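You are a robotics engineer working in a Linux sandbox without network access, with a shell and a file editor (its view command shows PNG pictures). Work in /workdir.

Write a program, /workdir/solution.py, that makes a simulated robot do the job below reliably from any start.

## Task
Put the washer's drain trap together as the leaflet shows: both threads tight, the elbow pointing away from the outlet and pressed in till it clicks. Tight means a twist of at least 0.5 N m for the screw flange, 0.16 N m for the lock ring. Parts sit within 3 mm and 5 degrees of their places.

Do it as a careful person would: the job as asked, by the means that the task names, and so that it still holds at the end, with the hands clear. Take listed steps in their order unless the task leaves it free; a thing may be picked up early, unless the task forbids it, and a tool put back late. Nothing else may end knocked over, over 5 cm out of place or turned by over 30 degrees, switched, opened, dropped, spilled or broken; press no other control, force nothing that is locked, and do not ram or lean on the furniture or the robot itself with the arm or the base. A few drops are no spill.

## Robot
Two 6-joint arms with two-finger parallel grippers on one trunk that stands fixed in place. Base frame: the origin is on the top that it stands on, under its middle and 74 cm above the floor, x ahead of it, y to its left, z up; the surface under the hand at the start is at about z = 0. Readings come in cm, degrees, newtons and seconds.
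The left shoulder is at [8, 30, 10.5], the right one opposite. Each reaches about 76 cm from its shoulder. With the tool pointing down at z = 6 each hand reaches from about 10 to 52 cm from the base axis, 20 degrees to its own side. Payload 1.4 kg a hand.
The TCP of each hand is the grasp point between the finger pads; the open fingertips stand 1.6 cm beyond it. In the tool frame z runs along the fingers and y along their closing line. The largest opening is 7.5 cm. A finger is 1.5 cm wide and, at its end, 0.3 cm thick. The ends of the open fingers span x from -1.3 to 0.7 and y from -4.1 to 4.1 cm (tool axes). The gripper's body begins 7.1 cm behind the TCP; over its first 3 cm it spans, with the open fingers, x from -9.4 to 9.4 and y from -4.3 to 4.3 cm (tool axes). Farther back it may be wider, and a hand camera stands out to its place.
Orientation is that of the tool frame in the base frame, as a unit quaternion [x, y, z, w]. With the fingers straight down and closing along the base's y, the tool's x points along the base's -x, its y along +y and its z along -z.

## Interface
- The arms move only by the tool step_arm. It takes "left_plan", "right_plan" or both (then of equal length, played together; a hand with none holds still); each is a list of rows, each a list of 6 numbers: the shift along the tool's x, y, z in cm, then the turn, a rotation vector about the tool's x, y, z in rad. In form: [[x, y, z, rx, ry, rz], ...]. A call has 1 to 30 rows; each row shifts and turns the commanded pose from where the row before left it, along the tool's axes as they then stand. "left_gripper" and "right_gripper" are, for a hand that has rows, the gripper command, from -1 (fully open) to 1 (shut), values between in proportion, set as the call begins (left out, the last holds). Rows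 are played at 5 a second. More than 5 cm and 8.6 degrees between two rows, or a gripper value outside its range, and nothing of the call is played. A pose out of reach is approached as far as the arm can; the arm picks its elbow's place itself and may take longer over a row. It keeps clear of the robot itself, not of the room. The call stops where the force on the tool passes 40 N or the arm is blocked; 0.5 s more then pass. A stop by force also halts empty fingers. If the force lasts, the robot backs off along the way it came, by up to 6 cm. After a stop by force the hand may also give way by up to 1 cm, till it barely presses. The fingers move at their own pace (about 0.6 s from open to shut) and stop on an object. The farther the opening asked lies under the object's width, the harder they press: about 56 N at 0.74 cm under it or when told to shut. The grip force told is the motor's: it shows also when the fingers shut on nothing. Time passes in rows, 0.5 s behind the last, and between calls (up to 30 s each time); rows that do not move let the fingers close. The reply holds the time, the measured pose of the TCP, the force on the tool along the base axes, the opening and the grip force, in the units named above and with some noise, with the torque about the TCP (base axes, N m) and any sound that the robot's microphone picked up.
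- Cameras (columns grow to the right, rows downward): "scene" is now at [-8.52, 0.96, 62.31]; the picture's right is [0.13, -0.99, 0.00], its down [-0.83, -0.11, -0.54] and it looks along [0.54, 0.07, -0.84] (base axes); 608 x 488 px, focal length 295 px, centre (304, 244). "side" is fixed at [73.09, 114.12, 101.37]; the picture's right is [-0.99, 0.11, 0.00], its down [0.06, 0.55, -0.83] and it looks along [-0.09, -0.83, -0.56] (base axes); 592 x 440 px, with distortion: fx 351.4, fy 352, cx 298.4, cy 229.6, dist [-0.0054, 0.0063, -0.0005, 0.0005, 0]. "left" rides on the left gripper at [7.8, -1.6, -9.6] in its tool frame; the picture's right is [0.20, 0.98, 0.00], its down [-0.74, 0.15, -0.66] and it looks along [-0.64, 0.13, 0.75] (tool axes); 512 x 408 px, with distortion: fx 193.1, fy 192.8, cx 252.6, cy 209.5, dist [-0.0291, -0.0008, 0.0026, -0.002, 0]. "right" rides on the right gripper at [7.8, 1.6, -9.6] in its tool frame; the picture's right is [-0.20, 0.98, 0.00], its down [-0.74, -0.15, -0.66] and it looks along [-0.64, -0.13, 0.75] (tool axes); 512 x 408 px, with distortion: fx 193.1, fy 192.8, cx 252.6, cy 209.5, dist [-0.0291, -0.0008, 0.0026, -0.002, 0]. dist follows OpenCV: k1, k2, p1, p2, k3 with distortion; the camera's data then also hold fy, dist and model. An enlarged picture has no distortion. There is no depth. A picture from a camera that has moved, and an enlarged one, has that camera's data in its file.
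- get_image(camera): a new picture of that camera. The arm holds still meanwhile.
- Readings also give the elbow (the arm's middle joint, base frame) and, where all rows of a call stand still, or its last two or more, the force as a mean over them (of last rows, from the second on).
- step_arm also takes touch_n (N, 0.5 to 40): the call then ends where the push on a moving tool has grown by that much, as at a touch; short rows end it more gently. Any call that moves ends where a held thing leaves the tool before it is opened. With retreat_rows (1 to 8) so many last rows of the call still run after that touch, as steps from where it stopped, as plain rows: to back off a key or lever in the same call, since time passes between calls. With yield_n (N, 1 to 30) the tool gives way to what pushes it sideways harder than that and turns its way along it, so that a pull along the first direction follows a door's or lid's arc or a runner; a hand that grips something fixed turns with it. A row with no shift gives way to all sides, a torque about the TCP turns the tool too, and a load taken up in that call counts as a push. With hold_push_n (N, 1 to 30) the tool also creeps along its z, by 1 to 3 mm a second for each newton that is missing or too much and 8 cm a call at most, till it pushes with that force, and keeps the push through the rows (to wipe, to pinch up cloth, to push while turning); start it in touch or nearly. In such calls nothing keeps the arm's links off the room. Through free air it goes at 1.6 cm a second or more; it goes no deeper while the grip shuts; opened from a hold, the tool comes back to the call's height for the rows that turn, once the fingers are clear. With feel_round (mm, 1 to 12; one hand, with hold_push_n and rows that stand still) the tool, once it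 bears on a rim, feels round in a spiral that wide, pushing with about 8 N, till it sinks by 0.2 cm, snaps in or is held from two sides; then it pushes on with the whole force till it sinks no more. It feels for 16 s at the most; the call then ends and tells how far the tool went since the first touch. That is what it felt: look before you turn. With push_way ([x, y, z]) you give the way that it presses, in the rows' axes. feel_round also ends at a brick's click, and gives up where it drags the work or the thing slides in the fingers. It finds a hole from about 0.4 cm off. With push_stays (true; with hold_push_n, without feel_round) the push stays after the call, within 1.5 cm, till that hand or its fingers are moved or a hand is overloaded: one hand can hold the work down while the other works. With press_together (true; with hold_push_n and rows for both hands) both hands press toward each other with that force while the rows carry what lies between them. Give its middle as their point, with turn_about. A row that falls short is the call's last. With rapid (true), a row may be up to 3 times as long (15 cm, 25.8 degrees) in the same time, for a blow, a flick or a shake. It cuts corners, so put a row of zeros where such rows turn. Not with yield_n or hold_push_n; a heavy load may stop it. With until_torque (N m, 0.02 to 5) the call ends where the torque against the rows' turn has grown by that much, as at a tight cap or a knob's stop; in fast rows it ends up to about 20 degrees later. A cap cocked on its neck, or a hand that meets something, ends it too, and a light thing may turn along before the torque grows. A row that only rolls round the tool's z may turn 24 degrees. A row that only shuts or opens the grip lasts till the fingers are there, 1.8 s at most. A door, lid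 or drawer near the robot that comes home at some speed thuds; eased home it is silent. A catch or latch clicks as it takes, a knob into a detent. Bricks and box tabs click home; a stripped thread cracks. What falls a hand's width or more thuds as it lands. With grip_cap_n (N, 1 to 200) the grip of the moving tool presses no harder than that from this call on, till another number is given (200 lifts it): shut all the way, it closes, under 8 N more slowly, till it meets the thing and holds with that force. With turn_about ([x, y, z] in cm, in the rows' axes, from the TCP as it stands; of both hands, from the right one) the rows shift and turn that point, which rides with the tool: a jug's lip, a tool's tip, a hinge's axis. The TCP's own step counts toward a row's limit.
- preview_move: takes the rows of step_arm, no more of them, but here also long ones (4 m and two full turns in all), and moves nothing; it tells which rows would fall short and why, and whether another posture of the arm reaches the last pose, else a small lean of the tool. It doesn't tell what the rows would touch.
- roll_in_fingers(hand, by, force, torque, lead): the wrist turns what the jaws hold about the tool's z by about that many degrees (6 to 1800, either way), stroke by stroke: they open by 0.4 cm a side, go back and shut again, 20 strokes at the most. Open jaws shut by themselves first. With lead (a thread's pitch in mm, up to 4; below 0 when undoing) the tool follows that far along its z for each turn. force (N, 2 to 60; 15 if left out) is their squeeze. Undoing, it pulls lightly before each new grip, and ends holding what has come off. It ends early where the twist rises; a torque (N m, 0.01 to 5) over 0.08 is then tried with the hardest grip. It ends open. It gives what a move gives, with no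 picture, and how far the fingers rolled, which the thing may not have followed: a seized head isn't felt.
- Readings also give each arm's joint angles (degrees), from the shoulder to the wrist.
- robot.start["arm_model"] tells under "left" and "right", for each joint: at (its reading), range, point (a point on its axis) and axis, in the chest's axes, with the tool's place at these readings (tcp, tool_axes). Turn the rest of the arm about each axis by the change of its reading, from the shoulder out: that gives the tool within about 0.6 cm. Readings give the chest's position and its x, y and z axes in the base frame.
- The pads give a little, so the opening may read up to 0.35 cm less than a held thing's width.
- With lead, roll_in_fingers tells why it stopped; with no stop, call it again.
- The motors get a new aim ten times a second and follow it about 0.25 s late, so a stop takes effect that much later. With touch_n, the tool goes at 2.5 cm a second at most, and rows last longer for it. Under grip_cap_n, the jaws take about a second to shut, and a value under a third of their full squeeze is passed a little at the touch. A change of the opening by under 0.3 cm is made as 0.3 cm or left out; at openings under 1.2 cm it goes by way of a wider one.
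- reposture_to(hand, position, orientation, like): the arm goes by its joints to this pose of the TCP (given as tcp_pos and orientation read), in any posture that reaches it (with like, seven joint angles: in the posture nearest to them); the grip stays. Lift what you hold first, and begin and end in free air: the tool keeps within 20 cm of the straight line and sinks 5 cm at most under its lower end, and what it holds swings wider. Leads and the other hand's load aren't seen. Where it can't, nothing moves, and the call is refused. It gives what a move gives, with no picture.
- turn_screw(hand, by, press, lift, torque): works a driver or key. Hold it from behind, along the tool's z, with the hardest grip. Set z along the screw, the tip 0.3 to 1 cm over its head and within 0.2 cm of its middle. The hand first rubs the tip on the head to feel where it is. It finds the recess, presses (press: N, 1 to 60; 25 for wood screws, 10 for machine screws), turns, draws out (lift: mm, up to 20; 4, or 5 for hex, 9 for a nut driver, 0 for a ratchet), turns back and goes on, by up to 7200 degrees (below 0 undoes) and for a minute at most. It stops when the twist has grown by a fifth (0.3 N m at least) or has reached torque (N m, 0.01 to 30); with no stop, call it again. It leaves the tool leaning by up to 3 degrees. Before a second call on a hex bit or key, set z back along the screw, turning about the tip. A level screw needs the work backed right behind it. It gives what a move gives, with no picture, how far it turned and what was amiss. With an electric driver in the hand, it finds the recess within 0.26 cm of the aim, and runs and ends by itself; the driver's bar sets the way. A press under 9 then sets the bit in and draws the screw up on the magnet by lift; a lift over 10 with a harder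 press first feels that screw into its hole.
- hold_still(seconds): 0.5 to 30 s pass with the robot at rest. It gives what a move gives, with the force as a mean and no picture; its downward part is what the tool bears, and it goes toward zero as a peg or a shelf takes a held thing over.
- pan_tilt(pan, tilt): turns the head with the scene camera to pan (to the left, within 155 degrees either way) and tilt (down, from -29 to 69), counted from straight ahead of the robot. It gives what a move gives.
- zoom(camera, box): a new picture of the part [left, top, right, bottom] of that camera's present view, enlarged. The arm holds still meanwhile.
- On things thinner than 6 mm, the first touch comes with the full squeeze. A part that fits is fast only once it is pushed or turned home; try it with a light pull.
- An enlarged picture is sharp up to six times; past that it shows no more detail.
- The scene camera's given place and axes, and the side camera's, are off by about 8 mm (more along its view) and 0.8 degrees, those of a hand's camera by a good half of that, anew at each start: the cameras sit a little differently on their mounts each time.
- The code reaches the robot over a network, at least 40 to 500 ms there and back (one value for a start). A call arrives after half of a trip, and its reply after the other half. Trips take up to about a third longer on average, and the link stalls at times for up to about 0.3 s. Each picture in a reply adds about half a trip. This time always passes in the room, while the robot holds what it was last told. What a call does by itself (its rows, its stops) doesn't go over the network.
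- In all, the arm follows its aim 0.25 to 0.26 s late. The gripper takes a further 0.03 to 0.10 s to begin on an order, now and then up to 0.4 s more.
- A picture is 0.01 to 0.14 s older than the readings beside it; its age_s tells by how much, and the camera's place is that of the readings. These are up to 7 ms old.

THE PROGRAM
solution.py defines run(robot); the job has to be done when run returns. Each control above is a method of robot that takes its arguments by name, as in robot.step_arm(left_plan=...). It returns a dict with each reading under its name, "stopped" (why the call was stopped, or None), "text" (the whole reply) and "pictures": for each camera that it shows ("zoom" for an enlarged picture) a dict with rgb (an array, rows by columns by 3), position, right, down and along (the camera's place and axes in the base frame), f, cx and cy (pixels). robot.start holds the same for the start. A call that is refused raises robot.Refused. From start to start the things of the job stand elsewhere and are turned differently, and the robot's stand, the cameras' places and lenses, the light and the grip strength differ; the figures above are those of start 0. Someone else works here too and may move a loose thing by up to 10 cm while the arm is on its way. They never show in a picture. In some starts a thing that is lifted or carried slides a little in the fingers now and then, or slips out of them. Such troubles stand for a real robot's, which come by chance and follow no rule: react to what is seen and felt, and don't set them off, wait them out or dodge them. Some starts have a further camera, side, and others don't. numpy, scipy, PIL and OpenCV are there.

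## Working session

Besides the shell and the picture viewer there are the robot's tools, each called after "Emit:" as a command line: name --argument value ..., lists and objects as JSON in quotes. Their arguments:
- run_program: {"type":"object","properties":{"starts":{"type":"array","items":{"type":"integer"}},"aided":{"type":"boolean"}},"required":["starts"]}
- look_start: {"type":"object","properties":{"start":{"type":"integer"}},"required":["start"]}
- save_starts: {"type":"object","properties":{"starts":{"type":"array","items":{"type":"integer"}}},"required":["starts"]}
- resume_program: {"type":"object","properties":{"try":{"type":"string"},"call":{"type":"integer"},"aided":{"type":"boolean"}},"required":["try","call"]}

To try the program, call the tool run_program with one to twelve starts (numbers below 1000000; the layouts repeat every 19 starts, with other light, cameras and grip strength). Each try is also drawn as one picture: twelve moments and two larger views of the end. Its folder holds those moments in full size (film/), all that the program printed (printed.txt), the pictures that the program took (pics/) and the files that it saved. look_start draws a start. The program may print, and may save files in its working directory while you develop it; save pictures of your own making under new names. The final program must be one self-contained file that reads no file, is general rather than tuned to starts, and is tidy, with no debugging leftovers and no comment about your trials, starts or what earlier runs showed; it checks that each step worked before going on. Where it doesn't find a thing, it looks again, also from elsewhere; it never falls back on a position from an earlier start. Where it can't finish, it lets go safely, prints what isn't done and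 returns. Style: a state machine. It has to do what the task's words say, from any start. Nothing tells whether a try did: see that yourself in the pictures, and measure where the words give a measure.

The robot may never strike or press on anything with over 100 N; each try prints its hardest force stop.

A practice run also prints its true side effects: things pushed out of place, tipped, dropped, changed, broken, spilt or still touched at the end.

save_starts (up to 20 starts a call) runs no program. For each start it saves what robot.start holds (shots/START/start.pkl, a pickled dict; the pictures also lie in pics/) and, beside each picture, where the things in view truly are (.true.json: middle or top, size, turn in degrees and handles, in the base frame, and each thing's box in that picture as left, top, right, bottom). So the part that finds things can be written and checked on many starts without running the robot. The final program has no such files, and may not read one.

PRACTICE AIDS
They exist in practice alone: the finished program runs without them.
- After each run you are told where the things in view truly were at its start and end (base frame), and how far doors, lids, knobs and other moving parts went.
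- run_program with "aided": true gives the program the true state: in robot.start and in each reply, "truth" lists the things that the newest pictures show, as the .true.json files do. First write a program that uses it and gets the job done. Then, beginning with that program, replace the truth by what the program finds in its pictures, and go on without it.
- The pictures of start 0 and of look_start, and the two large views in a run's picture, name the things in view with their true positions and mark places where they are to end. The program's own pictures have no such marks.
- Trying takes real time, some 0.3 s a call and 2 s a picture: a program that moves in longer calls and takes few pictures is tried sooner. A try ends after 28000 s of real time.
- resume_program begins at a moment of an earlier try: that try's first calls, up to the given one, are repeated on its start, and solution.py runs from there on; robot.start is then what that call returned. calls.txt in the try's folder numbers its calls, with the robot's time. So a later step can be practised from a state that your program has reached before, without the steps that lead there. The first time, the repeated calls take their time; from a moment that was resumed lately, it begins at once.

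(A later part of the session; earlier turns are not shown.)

View /workdir/tmp/m.png

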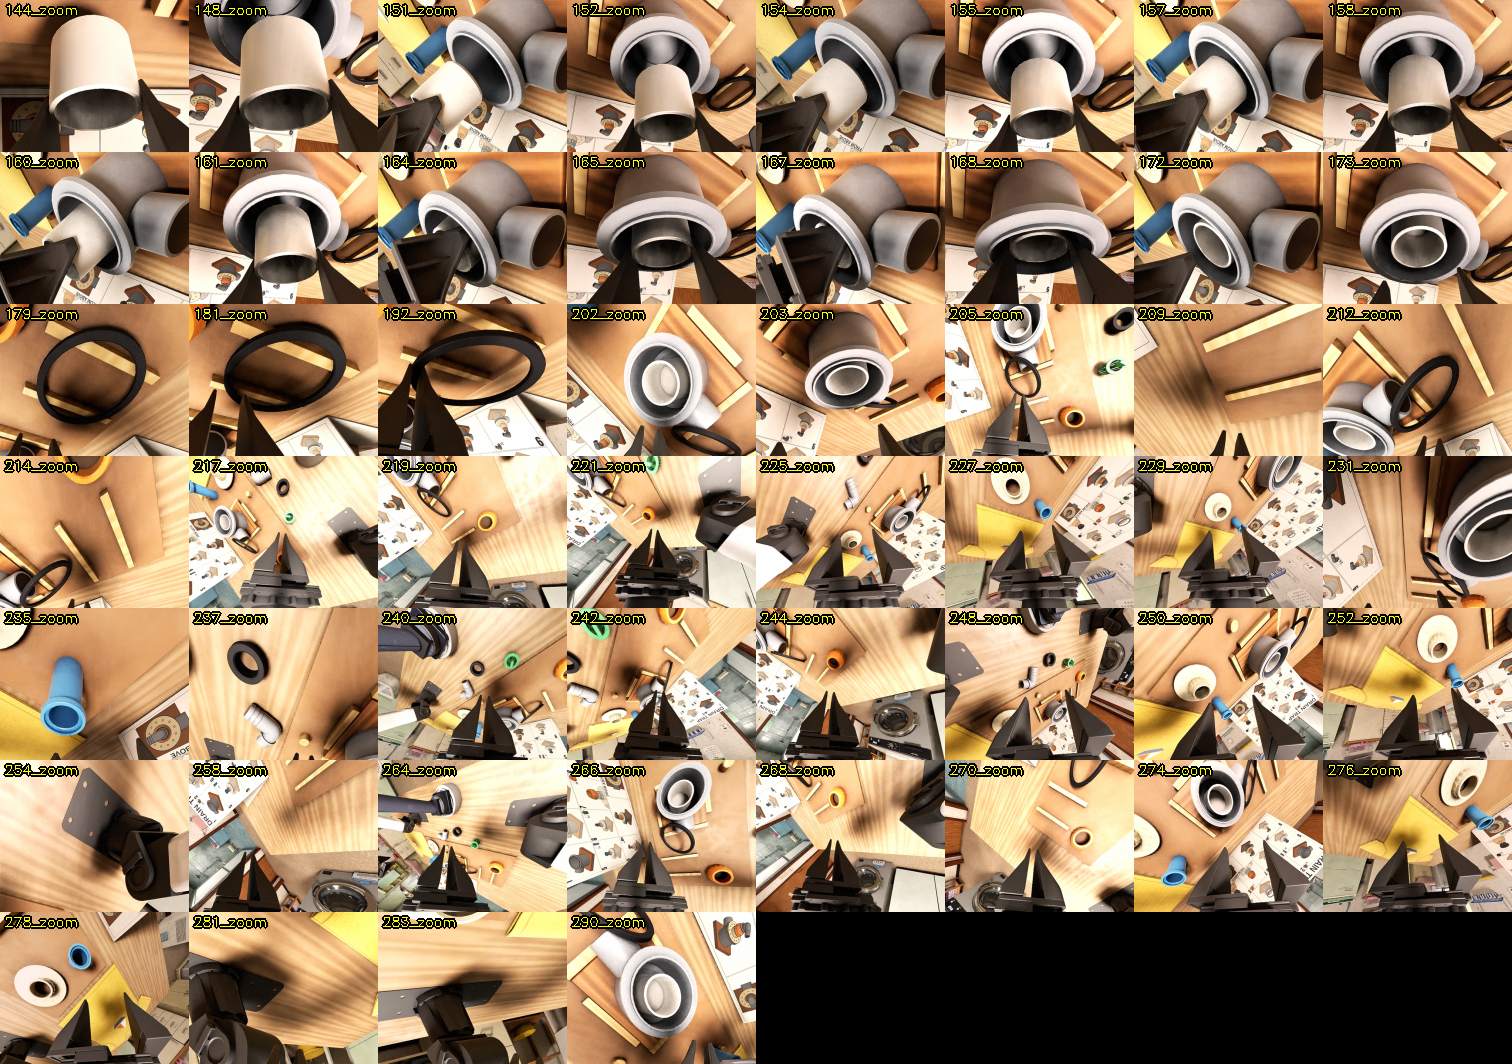

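```bash
cd /workdir && ls && wc -l lib/*.py
```

```text
__pycache__
build.py
dev.py
dev_solution.py
droptest.py
findtest.py
harness.py
lib
mont.py
pics
plot.py
rec.py
runs
sh.sh
shots
show.sh
solution.py
src
start0
tmp
   118 lib/a_geom.py
   192 lib/b_solids.py
   231 lib/c_vision.py
   166 lib/d_things.py
   326 lib/e_arm.py
   386 lib/f_scene.py
   361 lib/g_hands.py
   422 lib/h_job.py
  2202 total
```

```bash
cd /workdir && cat lib/c_vision.py lib/d_things.py
```

```text
from b_solids import *


# ------------------------------------------------------------------------------------------------------------ vision

def above(value, width):
    return .5 + .5 * np.tanh(value / width)


# How well a pixel suits each colour, from log(red / green), log(blue / green) and its brightness among the rest.
TINTS = {
    'blue': lambda r, b, light: above(b - r - .55, .25),
    'green': lambda r, b, light: above(-r - b - .4, .2) * above(-r - .1, .15) * above(-b - .05, .15),
    'orange': lambda r, b, light: above(r - .36, .12) * above(-b - .68, .22),
    'grey': lambda r, b, light: above(b - r + .22, .14) * above(.55 - b + r, .2) * above(r + b + .3, .15)
    * above(light - .35, .15),
    'white': lambda r, b, light: above(b - r + .28, .13) * above(.4 - b + r, .2) * above(r + b + .3, .15)
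    * above(light - .7, .3),
    'cream': lambda r, b, light: above(b - r + .42, .13) * above(.05 - b + r, .13) * above(r + .15, .1)
    * above(light - .8, .3),
    'black': lambda r, b, light: above(.55 - light, .2) * above(b - r + .55, .25),
}


def camera_pose(picture):
    axes = np.array([picture['right'], picture['down'], picture['along']]).T
    return pose(Rotation.from_matrix(axes).as_matrix(), picture['position'])


class View:
    """An undistorted picture, the pose it was taken from, how sure that pose is and what stood in the way."""

    def __init__(self, picture, camera, slack, blockers, cast):
        self.image = cv2.GaussianBlur(np.asarray(picture['rgb'], np.float32), (0, 0), .9)
        self.f, self.middle = picture['f'], np.array([picture['cx'], picture['cy']]) - .5
        self.size = np.array(self.image.shape[1::-1])
        self.camera, self.slack, self.blockers, self.cast = camera, slack, blockers, cast
        self.tints, self.maps = {}, {}

    def project(self, points):
        local = apply(inv(self.camera), points)
        return local[..., :2] / np.maximum(local[..., 2:], 1e-3) * self.f + self.middle

    def depth(self, points):
        return (points - self.camera[:3, 3]) @ self.camera[:3, 2]

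    def shows(self, points, but=None):
        """Which points lie in the picture with nothing in front of them, the shape `but` aside."""
        pixels = self.project(points)
        seen = ((pixels > 3) & (pixels < self.size - 4)).all(1) & (self.depth(points) > 2)
        for shape, T in self.blockers:
            if shape is not but and seen.any():
                back = inv(T)
                seen[seen] = shape.hits(apply(back, self.camera[:3, 3]), apply(back, points[seen])) > 1
        return seen

    def chroma(self):
        log = np.log(self.image + 12)
        return log[..., ::2] - log[..., 1:2]

    def likeness(self, tint):
        if tint not in self.tints:
            red, blue = np.moveaxis(self.chroma() - self.cast, 2, 0)
            light = self.image.mean(2) + 8
            self.tints[tint] = TINTS[tint](red, blue, light / np.percentile(light, 60)).astype(np.float32)
        return self.tints[tint]

    def edge_maps(self, scale):
        """Agreement of a shrunk picture with an edge in each of twelve directions."""
        if scale not in self.maps:
            small = cv2.resize(self.image, None, fx=scale, fy=scale, interpolation=cv2.INTER_AREA)
            gx, gy = cv2.Sobel(small, -1, 1, 0, scale=1 / 8), cv2.Sobel(small, -1, 0, 1, scale=1 / 8)
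            xx, yy, xy = [g.mean(2) * 125 / (small.mean(2) + 25) for g in (gx * gx, gy * gy, gx * gy)]
            angle = np.arange(12)[:, None, None] * np.pi / 6
            maps = ((xx - yy) * np.cos(angle) + 2 * xy * np.sin(angle)) / (xx + yy + 36)
            self.maps[scale] = np.maximum(maps, .3 * maps).astype(np.float32)
        return self.maps[scale]


def sample(image, pixels):
    pixels = np.clip(pixels, -1e4, 1e4).astype(np.float32)
    return cv2.remap(image, pixels[..., 0], pixels[..., 1], cv2.INTER_LINEAR, borderMode=cv2.BORDER_REPLICATE)


class Outline:
    """The edges of a shape that a view should show. On the contour the pixel normals point outward."""

    def __init__(self, view, shape, T):
        eye = apply(inv(T), view.camera[:3, 3])
        points, tangents, normals, weights = shape.edges(eye)
        lifted = points + .03 * normals
        keep = weights > 0
        keep[keep] = shape.hits(eye, lifted[keep]) > 1
        in_all = weights[keep].sum()
        keep[keep] = view.shows(apply(T, lifted[keep]), but=shape)
        self.share = weights[keep].sum() / max(in_all, 1e-9)
        points, tangents, weights = points[keep], tangents[keep], weights[keep]
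        pixels = view.project(apply(T, points))
        along = (view.project(apply(T, points + .01 * tangents)) - pixels) * 100
        normals, side = unit(along)[:, ::-1] * [1, -1], np.zeros(len(points))
        if shape.tint or shape.plain:
            aside = .06 * normals @ view.camera[:3, :2].T @ T[:3, :3]
            side = 1. * np.isfinite(shape.hits(eye, points - aside)) - np.isfinite(shape.hits(eye, points + aside))
        used = (side != 0) | (not shape.plain)
        self.index = np.flatnonzero(keep)[used]
        self.points, self.pixels, self.contour = points[used], pixels[used], side[used] != 0
        self.normals = (normals * np.where(side < 0, -1, 1)[:, None])[used]
        self.lengths = (weights * norm(along))[used]
        self.weights = np.minimum(self.lengths, 8) / 8

    def peaks(self, view, tint, reach):
        """Offsets along the normals, and strengths, of the four clearest edges near each point."""
        steps = np.arange(-reach - 3, reach + 4.)
        across = self.pixels[:, None] + steps[:, None] * self.normals[:, None]
        along = self.normals[:, None, ::-1] * [-1.5, 1.5]
        colour = sum(sample(view.image, across + k * along) for k in (-1, 0, 1))[:, 1:-1] / 3
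        slope = np.sqrt(((colour[:, 2:] - colour[:, :-2]) ** 2).mean(2) * 31 / (colour[:, 1:-1].mean(2) + 25))
        a, b, c = slope[:, :-2], slope[:, 1:-1], slope[:, 2:]
        offsets = steps[3:-3] + np.clip(.5 * (a - c) / np.minimum(a - 2 * b + c, -1e-6), -1, 1)
        strengths = np.where((b > a) & (b >= c), b * b / (b * b + 20), 0)
        if tint:
            like = sample(view.likeness(tint), across)
            inner, outer = like[:, :-6], like[:, 6:]
            strengths *= np.where(self.contour[:, None], (.4 + .6 * inner) * (1 - .35 * outer),
                                  .4 + .6 * np.maximum(inner, outer))
        best = np.argsort(-strengths, 1)[:, :4]
        return np.take_along_axis(offsets, best, 1), np.take_along_axis(strengths, best, 1)

    def pull(self, view, T, peaks, width, pivot):
        """Normal equations for a twist of the shape onto the edges within about `width` pixels, and the match."""
        points = apply(T, self.points)
        pixels = view.project(points)
        misses = peaks[0] - ((pixels - self.pixels) * self.normals).sum(1)[:, None]
        trust = peaks[1] * np.exp(-.5 * (misses / width) ** 2)
        miss, trust = misses[np.arange(len(trust)), trust.argmax(1)], trust.max(1) * self.weights
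        slope = np.c_[self.normals * view.f, -(self.normals * (pixels - view.middle)).sum(1)]
        slope = slope @ view.camera[:3, :3].T / view.depth(points)[:, None]
        J = np.c_[slope, np.cross(points - pivot, slope)]
        weighted = J.T * trust / (2 * width) ** 2
        return weighted @ J, weighted @ miss, trust.sum()


def slide(view, shape, T, reach, grain):
    """The best match of a shape moved across the view by up to `reach`, in steps of about `grain`: score, pose."""
    outline = Outline(view, shape, T)
    if len(outline.points) < 12:
        return -1., T
    per_cm = view.f / view.depth(apply(T, shape.centre))
    scale = 1 / max(1, round(per_cm * grain))
    span = max(1, int(reach * per_cm * scale))
    layers, pixels = view.edge_maps(scale), outline.pixels
    layer = (heading_of(outline.normals) / np.pi * 12).round().astype(int) % 12
    weights = outline.lengths / outline.lengths.sum()
    if shape.tint and outline.contour.any():
        like = cv2.resize(view.likeness(shape.tint), layers.shape[:0:-1], interpolation=cv2.INTER_AREA)
        rim, out = pixels[outline.contour], outline.normals[outline.contour] * 1.5 / scale
        share = .4 * weights[outline.contour] / weights[outline.contour].sum()
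        layers, pixels = np.concatenate([layers, like[None]]), np.concatenate([pixels, rim - out, rim + out])
        layer, weights = np.r_[layer, np.full(2 * len(rim), 12)], np.r_[weights, share, -share]
    u, v = np.clip((pixels + .5) * scale, 0, np.array(layers.shape[:0:-1]) - 1).astype(int).T
    windows = sliding_window_view(np.pad(layers, ((0, 0), (span, span), (span, span))), (2 * span + 1,) * 2, (1, 2))
    scores = np.tensordot(weights.astype(np.float32), windows[layer, v, u], 1)
    step = (np.array(np.unravel_index(scores.argmax(), scores.shape))[::-1] - span) / scale / per_cm
    return float(scores.max()), pose(p=view.camera[:3, :2] @ step) @ T


@dataclass
class Fit:
    pose: np.ndarray
    score: float            # how well the edges match, 0 to 1, in the views that show the shape
    share: float            # how much of the outline the best view shows
    evidence: float         # the length of matched edges, less a toll on all that should show
    information: np.ndarray


def best_of(fits):
    return max(fits, key=lambda found: found.evidence)


def fit(views, shapes, guess, doubt, starts=None, coarse=.15, pivot=None):
    """Fits one pose to the edges in all views. The guess has covariance `doubt`; each view may differ by its slack."""
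    shapes = shapes if isinstance(shapes, list) else [shapes] * len(views)
    pivot = shapes[0].centre if pivot is None else pivot
    poses = [guess] + (list(starts) if starts else [guess] * len(views))
    for stage in (1., .6, .35, 0.):
        widths = [max(1.2, 3 * stage, max(stage * coarse, .025) * view.f / max(view.depth(apply(guess, pivot)), 5))
                  for view in views]
        outlines = [Outline(*each) for each in zip(views, shapes, poses[1:])]
        usable = [k for k, outline in enumerate(outlines) if len(outline.points) >= 12]
        if not usable:
            return Fit(guess, 0., 0., -np.inf, np.zeros((6, 6)))
        peaks = {k: outlines[k].peaks(views[k], shapes[k].tint, int(2.5 * widths[k] + 1)) for k in usable}
        for _ in range(4):
            about = apply(poses[0], pivot)
            A, b = np.zeros((len(poses), 6, len(poses), 6)), np.zeros((len(poses), 6))
            A[0, :, 0] = inv(doubt)
            b[0] = inv(doubt) @ twist_to(poses[0], guess, about)
            information, matched = np.zeros((6, 6)), 0.
            for k, view in enumerate(views, 1):
                tie = inv(view.slack)
                A[0, :, 0] += tie
                A[k, :, k], A[0, :, k], A[k, :, 0] = tie, -tie, -tie
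                b[k] = tie @ twist_to(poses[k], poses[0], about)
                b[0] -= b[k]
                if k - 1 in usable:
                    H, g, trust = outlines[k - 1].pull(view, poses[k], peaks[k - 1], widths[k - 1], about)
                    A[k, :, k] += H
                    b[k] += g
                    information, matched = information + H, matched + trust
            steps = np.linalg.solve(A.reshape(b.size, -1), b.ravel()).reshape(-1, 6)
            poses = [nudge(T, step, about) for T, step in zip(poses, steps)]
    due = sum(outlines[k].weights.sum() for k in usable)
    return Fit(poses[0], matched / due, max(outline.share for outline in outlines), matched - .25 * due, information)


def locate(views, shape, guesses, doubt, reach, grain=.12, broods=0, pivot=None):
    """Slides guesses over the views, tries random variations of the best ones, then fits those that match most."""
    def tried(guess, starts, reach):
        scores, starts = zip(*[slide(view, shape, T, reach, grain) for view, T in zip(views, starts)])
        return sum(scores), guess, starts

    pivot = shape.centre if pivot is None else pivot
    random = np.random.default_rng(0)
    best = sorted((tried(guess, [guess] * len(views), reach) for guess in guesses), key=lambda each: -each[0])[:4]
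    for size in np.geomspace(1, .3, broods):
        for _, guess, starts in (best * 20)[:20]:
            twist = size * random.multivariate_normal(np.zeros(6), doubt)
            starts = [nudge(T, twist, apply(T, pivot)) for T in starts]
            best.append(tried(guess, starts, min(reach, .5 + norm(twist[:3]) + 5 * norm(twist[3:]))))
        best = sorted(best, key=lambda each: -each[0])[:4]
    return best_of([fit(views, shape, guess, doubt, starts, 1.3 * grain, pivot) for _, guess, starts in best[:3]])
from c_vision import *


# ------------------------------------------------------------------------------------------------------------ things
# The station's frame has its origin on the table under the pot's axis and its y along the outlet.

BOARD_TOP = .9
BOARD_X, BOARD_Y = (-15.5, 11.5), (-30., 30.)
RAILS = np.array([3.5, 21., 2.1])   # the middle of the top of the gasket's two rails
PEG = np.array([-12., -5., BOARD_TOP])      # the foot of the peg on which the elbow may stand
AWAY = -90 * DEG    # the heading that leads away from the outlet
EMPTY = .12         # fingers that open less hold nothing


def post(x, y, radius, top, mark=1.):
    return Placed(Lathe([(0, 0, 0), (radius, 0, 0), (radius, top, mark), (0, top, 0)]), shift(x, y))


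def both_sides(a, b):
    return (a, b), (-b, -a)


POT = [Lathe([(0, 2.93, 0), (4.83, 2.93, 1), (4.83, 9.25, 0), (5.7, 9.25, 1), (5.7, 9.8, 1), (4.7, 9.8, .5),
              (4.7, 10.1, 1), (4.43, 10.1, 1), (4.43, 4.6, 0), (3.75, 4.6, 0), (2.97, 3.95, 0), (2.97, 3.5, 0),
              (0, 3.5, 0)]),
       Placed(Lathe([(0, 4.6, 0), (2.4, 4.6, 0), (2.4, 8.6, 1), (0, 8.6, 0)]), pose(turn(0, -90 * DEG), (0, 0, 6.5)))]
STATION = Shape(*POT,
                block(BOARD_X, BOARD_Y, (0, BOARD_TOP), .5),
                block((-6.5, 6.5), (-7.5, 7.5), (0, 2.9), .5),
                *[block((-6.5, 6.5), ys, (0, 2.8), 1) for ys in both_sides(7.55, 8.7)],
                *[block(xs, (-5, 5), (0, 2.8), 1) for xs in both_sides(6.55, 7.7)],
                *[Placed(block((-6.5, 6.5), ys, (-RAILS[2], 0), 1), pose(p=RAILS)) for ys in both_sides(3, 4.1)],
                post(*PEG[:2], 1., 2.9), post(6.5, -24.5, 1.58, 2.9))


def prism(width, section):
    """A body along y whose first side is marked."""
    corners = [(x, y, z) for x, z in section for y in (-width / 2, width / 2)]
    return Hull(corners, [(0, 1), (0, 2), (1, 3), (2, 3)])


# The leaflet on its stand, and all that lies behind its face; the origin is in the middle of its lower edge.
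LEAFLET = Shape(prism(42, [(0, 0), (15.1, 26.3), (19.3, 0)]), tint='white')
FAR_SIDE = Shape(prism(200, [(0, 0), (14, 26.5), (50, 26.5), (50, 0)]))


class Grip:
    """A round stretch that the fingers may take across its axis, the z of `frame`. The fingertips reach `depth` past
    the frame's origin and like to lean by `pitch` from the axis; a wall that is pinched lies `aside` of it. A grip
    without a pitch only serves to set a part down in a better way; a `soft` stretch gives under the fingers."""

    def __init__(self, frame, width, depth, pitch=22, aside=0., step=10, cost=0., soft=False):
        self.frame, self.width, self.aside, self.soft, self.builds = frame, width, aside, soft, pitch is not None
        self.centre = np.array([.07 - .44 * depth, 0, 1.57 - depth])
        pitches = pitch + np.arange(-30, 71, 5) if self.builds else np.arange(-175, 180, 10)
        headings, pitches = (each.ravel() for each in np.meshgrid(np.arange(0, 360, step), pitches))
        self.costs = cost + (np.abs(pitches - pitch) / 10 if self.builds else 4 + np.abs(pitches) / 25)
        self.tools = self.tool(headings * DEG, pitches * DEG)

    def tool(self, heading, pitch):
        return self.frame @ spin(heading) @ shift(y=self.aside) @ pose(turn(1, np.pi - pitch)) @ pose(p=-self.centre)

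    def fits(self, opening):
        return max(self.width - .6 - 1.5 * self.soft, EMPTY) < opening < self.width + .3


def wall(height, radius, width, depth, **options):
    """The grips on a round wall, with either finger inside."""
    return [Grip(shift(z=height), width, depth, aside=aside, **options) for aside in (radius, -radius)]


class Part(Shape):
    """A part of the trap. Its frame is upright when it is built in, with the origin under its axis."""

    def __init__(self, name, *solids, rests, grips, force, heights, match=.42, twist=0., **looks):
        super().__init__(*solids, **looks)
        self.name, self.grips, self.force = name, grips, force
        self.entry, self.release, self.seat = heights   # at which it meets the others, is let go, is home
        self.twist = twist                              # N m to which its thread is drawn up
        self.match = match                              # the least score at which it counts as seen
        self.rests = np.array(rests) * DEG              # the tilts at which it lies on a flat top

    def unrest(self, R):
        """A cost for setting it down in these turns: for the rest it would fall into, and for how far it falls."""
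        if self is ELBOW:
            return 8 * np.arccos(np.clip(R[:, 2] @ turn(0, self.rests[1:])[:, 2].T, -1, 1)).min(1)
        slants = np.abs(np.arccos(np.clip(R[:, 2, 2:], -1, 1)) - self.rests)
        foot = norm(self.skin[self.skin[:, 2] < .15, :2]).max()
        return np.where(slants < .65 * np.arctan2(foot, self.centre[2]), 10 * (self.rests + slants), np.inf).min(1)

    def turns(self, rest, step, leans=(0,)):
        """The ways it may lie at one of its rests, `step` apart in heading and leaning on something as told."""
        turns = []
        for lean in np.array(leans) * DEG:
            sides = 1 if not lean else 6 if self is ELBOW else 2 if np.sin(rest) > .1 else 1
            for side in np.arange(sides) * 2 * np.pi / sides:
                R = rot(lean * turn(2, side)[:, 0]) @ turn(0, rest)
                same = self is not ELBOW and abs(R[2, 2]) > .999
                turns += [R] if same else list(turn(2, np.arange(0, 2 * np.pi, step)) @ R)
        return turns


CUP = Part('cup',
           Lathe([(0, 0, 0), (2.69, 0, -.6), (2.9, .29, -.6), (2.9, 5.55, -1), (2.85, 5.6, 1), (2.58, 5.6, 1),
                  (2.58, .3, 0), (0, .3, 0)]),
           tint='white', rests=(0, 90, 180), force=15, heights=(10.1, 3.8, 3.5),
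           grips=[Grip(shift(z=5.), 5.8, .6), Grip(shift(z=4.5), 5.8, .6, None),
                  Grip(shift(z=1.8), 5.8, .6, None, cost=1.5)])
GASKET = Part('gasket',
              Lathe([(4.96, 0, -1), (5.63, 0, -1), (5.7, .07, -1), (5.7, .53, -1), (5.63, .6, -1), (4.96, .6, -1),
                     (4.89, .53, -1), (4.89, .07, -1)]),
              tint='black', plain=True, rests=(0,), force=20, heights=(10.55, 10.5, 9.7),
              grips=wall(.45, 5.3, .8, .2, pitch=10))
FLANGE = Part('flange',
              Lathe([(2.01, 0, 0), (4.3, 0, .6), (4.3, 1.25, 0), (5.8, 1.25, 1), (5.8, 1.56, -1), (5.72, 1.64, 1),
                     (2.77, 1.64, 0), (2.77, 3.6, 0), (2.49, 3.6, 0), (2.49, 4.7, -1), (2.39, 4.8, 1), (2.01, 4.8, 1)]),
              tint='cream', match=.33, rests=(0, 180, 136), force=40, twist=.75, heights=(10.1, 9.5, 9.1),
              grips=[Grip(shift(z=3.), 5.5, .6), *wall(4.2, 2.25, .5, .5, cost=3)])
PIPE = Part('pipe',
            Lathe([(1.62, 0, 0), (1.86, 0, -.6), (1.95, .1, -.6), (1.95, 8.57, 0), (2.38, 8.57, .7), (2.38, 9.34, -1),
                   (2.32, 9.4, .7), (2.04, 9.4, .6), (2.04, 9.06, 0), (1.75, 9.06, -.4), (1.62, 8.85, .4)]),
            tint='blue', rests=(0, 87, 180), force=20, heights=(13.9, 6.4, 5.35),
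            grips=[Grip(shift(z=9.), 4.8, .45), Grip(shift(z=6.), 3.9, .6, None), Grip(shift(z=2.), 3.9, .6, None)])
BASKET = Part('basket',
              Lathe([(0, 0, 0), (1.31, 0, -.4), (1.48, .39, -.4), (1.5, 3.1, 0), (1.91, 3.1, 1), (1.91, 3.46, 1),
                     (1.28, 3.46, 1), (1.28, .3, 0), (0, .3, 0)]),
              block((-.5, .5), (-.5, .5), (.3, 5.3)),
              tint='green', rests=(0, 79, 135), force=25, heights=(14.6, 12.6, 11.05),
              grips=[Grip(shift(z=3.3), 3.85, .35), Grip(shift(z=3.3), 3.85, .45, None),
                     Grip(shift(z=.9), 3., .5, None)])
RING = Part('lock ring',
            Lathe([(2.5, 0, 0), (2.97, .08, -.4), (2.97, 1.64, 0), (2.94, 1.64, 0), (2.36, 3.4, 1), (1.95, 3.4, 1),
                   (1.95, 2.4, .5), (2.5, 2.4, 0)]),
            tint='orange', rests=(0, 90, 180), force=25, twist=.3, heights=(14.75, 13.6, 13.),
            grips=[Grip(shift(z=1.2), 5.9, .5), *wall(3., 2.25, .65, .4, cost=3), Grip(shift(z=.8), 5.9, .5, None)])
BUSH = Part('bush',
            Lathe([(1.48, 0, -.5), (1.71, 0, -.6), (1.81, .1, -.6), (1.81, 1.45, 0), (2.3, 1.45, -1), (2.3, 2.12, -1),
                   (2.22, 2.2, 1), (1.65, 2.2, -1), (1.48, 2., 1)]),
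            tint='black', rests=(0, 71, 180), force=12, heights=(16.4, 15.55, 14.95),
            grips=[*wall(1.95, 1.8, 1., .3), Grip(shift(z=1.8), 4.6, .4, None, soft=True),
                   Grip(shift(z=.7), 3.6, .4, None, cost=1.5, soft=True)])
HOSE_LEG = pose(turn(1, 90 * DEG), (0, 0, 4.46))
ELBOW = Part('elbow',
             Lathe([(1.1, 0, 1), (1.34, 0, -1), (1.44, .1, -1), (1.44, 1.97, 0), (1.78, 1.97, 1), (1.78, 2.47, .7),
                    (1.52, 2.47, 0), (1.52, 3.16, 0), (1.1, 3.16, 0)]),
             Bend((1.3, 0, 3.16), -X, Z, 1.3, 1.52),
             Placed(Lathe([(1.06, 1.3, 0), (1.52, 1.3, 0), (1.52, 3.8, .5), (1.32, 3.82, 0), (1.32, 4.44, 0),
                           (1.42, 4.44, -1), (1.32, 5.25, 0), (1.42, 5.25, -1), (1.27, 6.03, -1), (1.06, 6.03, 1)]),
                    HOSE_LEG),
             tint='grey', match=.3, rests=(0, 97, -97), force=40, heights=(17.15, 15.6, 15.15),
             grips=[Grip(shift(.5, 0, 4.1), 3.1, .9, step=180), Grip(HOSE_LEG @ shift(z=3.), 3.1, .55, 80, step=5),
                    Grip(shift(z=1.1), 3.2, .55, None)])
PARTS = [CUP, GASKET, FLANGE, PIPE, BASKET, RING, BUSH, ELBOW]


def hand_shape(width):
    """The gripper in the tool's frame. Of the fingers the contour shows; the rest only hides things."""
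    tip = [(.68, 0, 1.57), (.68, .28, 1.57), (-.55, 0, 1.57), (-.55, .28, 1.57)]
    knee = [(.67, .76, -1.08), (.67, .08, -1.08), (-2.9, .76, -1.08), (-2.9, .1, -1.08)]
    root = [(.69, 2.19, -4.57), (.58, .21, -4.57), (-5.29, .24, -3.8), (-5.29, 2.19, -4.57),
            (.69, 2.29, -7.1), (.58, .21, -7.1), (-6.5, 2.19, -7.1), (-6.5, .21, -7.1)]
    pieces = [(tip + knee, [(0, 1), (0, 2), (1, 4), (0, 5), (2, 7), (1, 3)]), (knee + root, [(0, 4), (1, 5), (3, 6)])]
    fingers = [Hull((np.array(corners) + Y * width / 2) * [1, side, 1], lines)
               for corners, lines in pieces for side in (1, -1)]
    return Shape(*fingers, block((-9.4, -.6), (-width / 2 - 2, width / 2 + 2), (-8.4, -5.5)),
                 block((-9.4, 1), (-4.6, 4.6), (-8.4, -6.9)), block((-7.4, -1.4), (-3, 3), (-20, -8)), plain=True)
```

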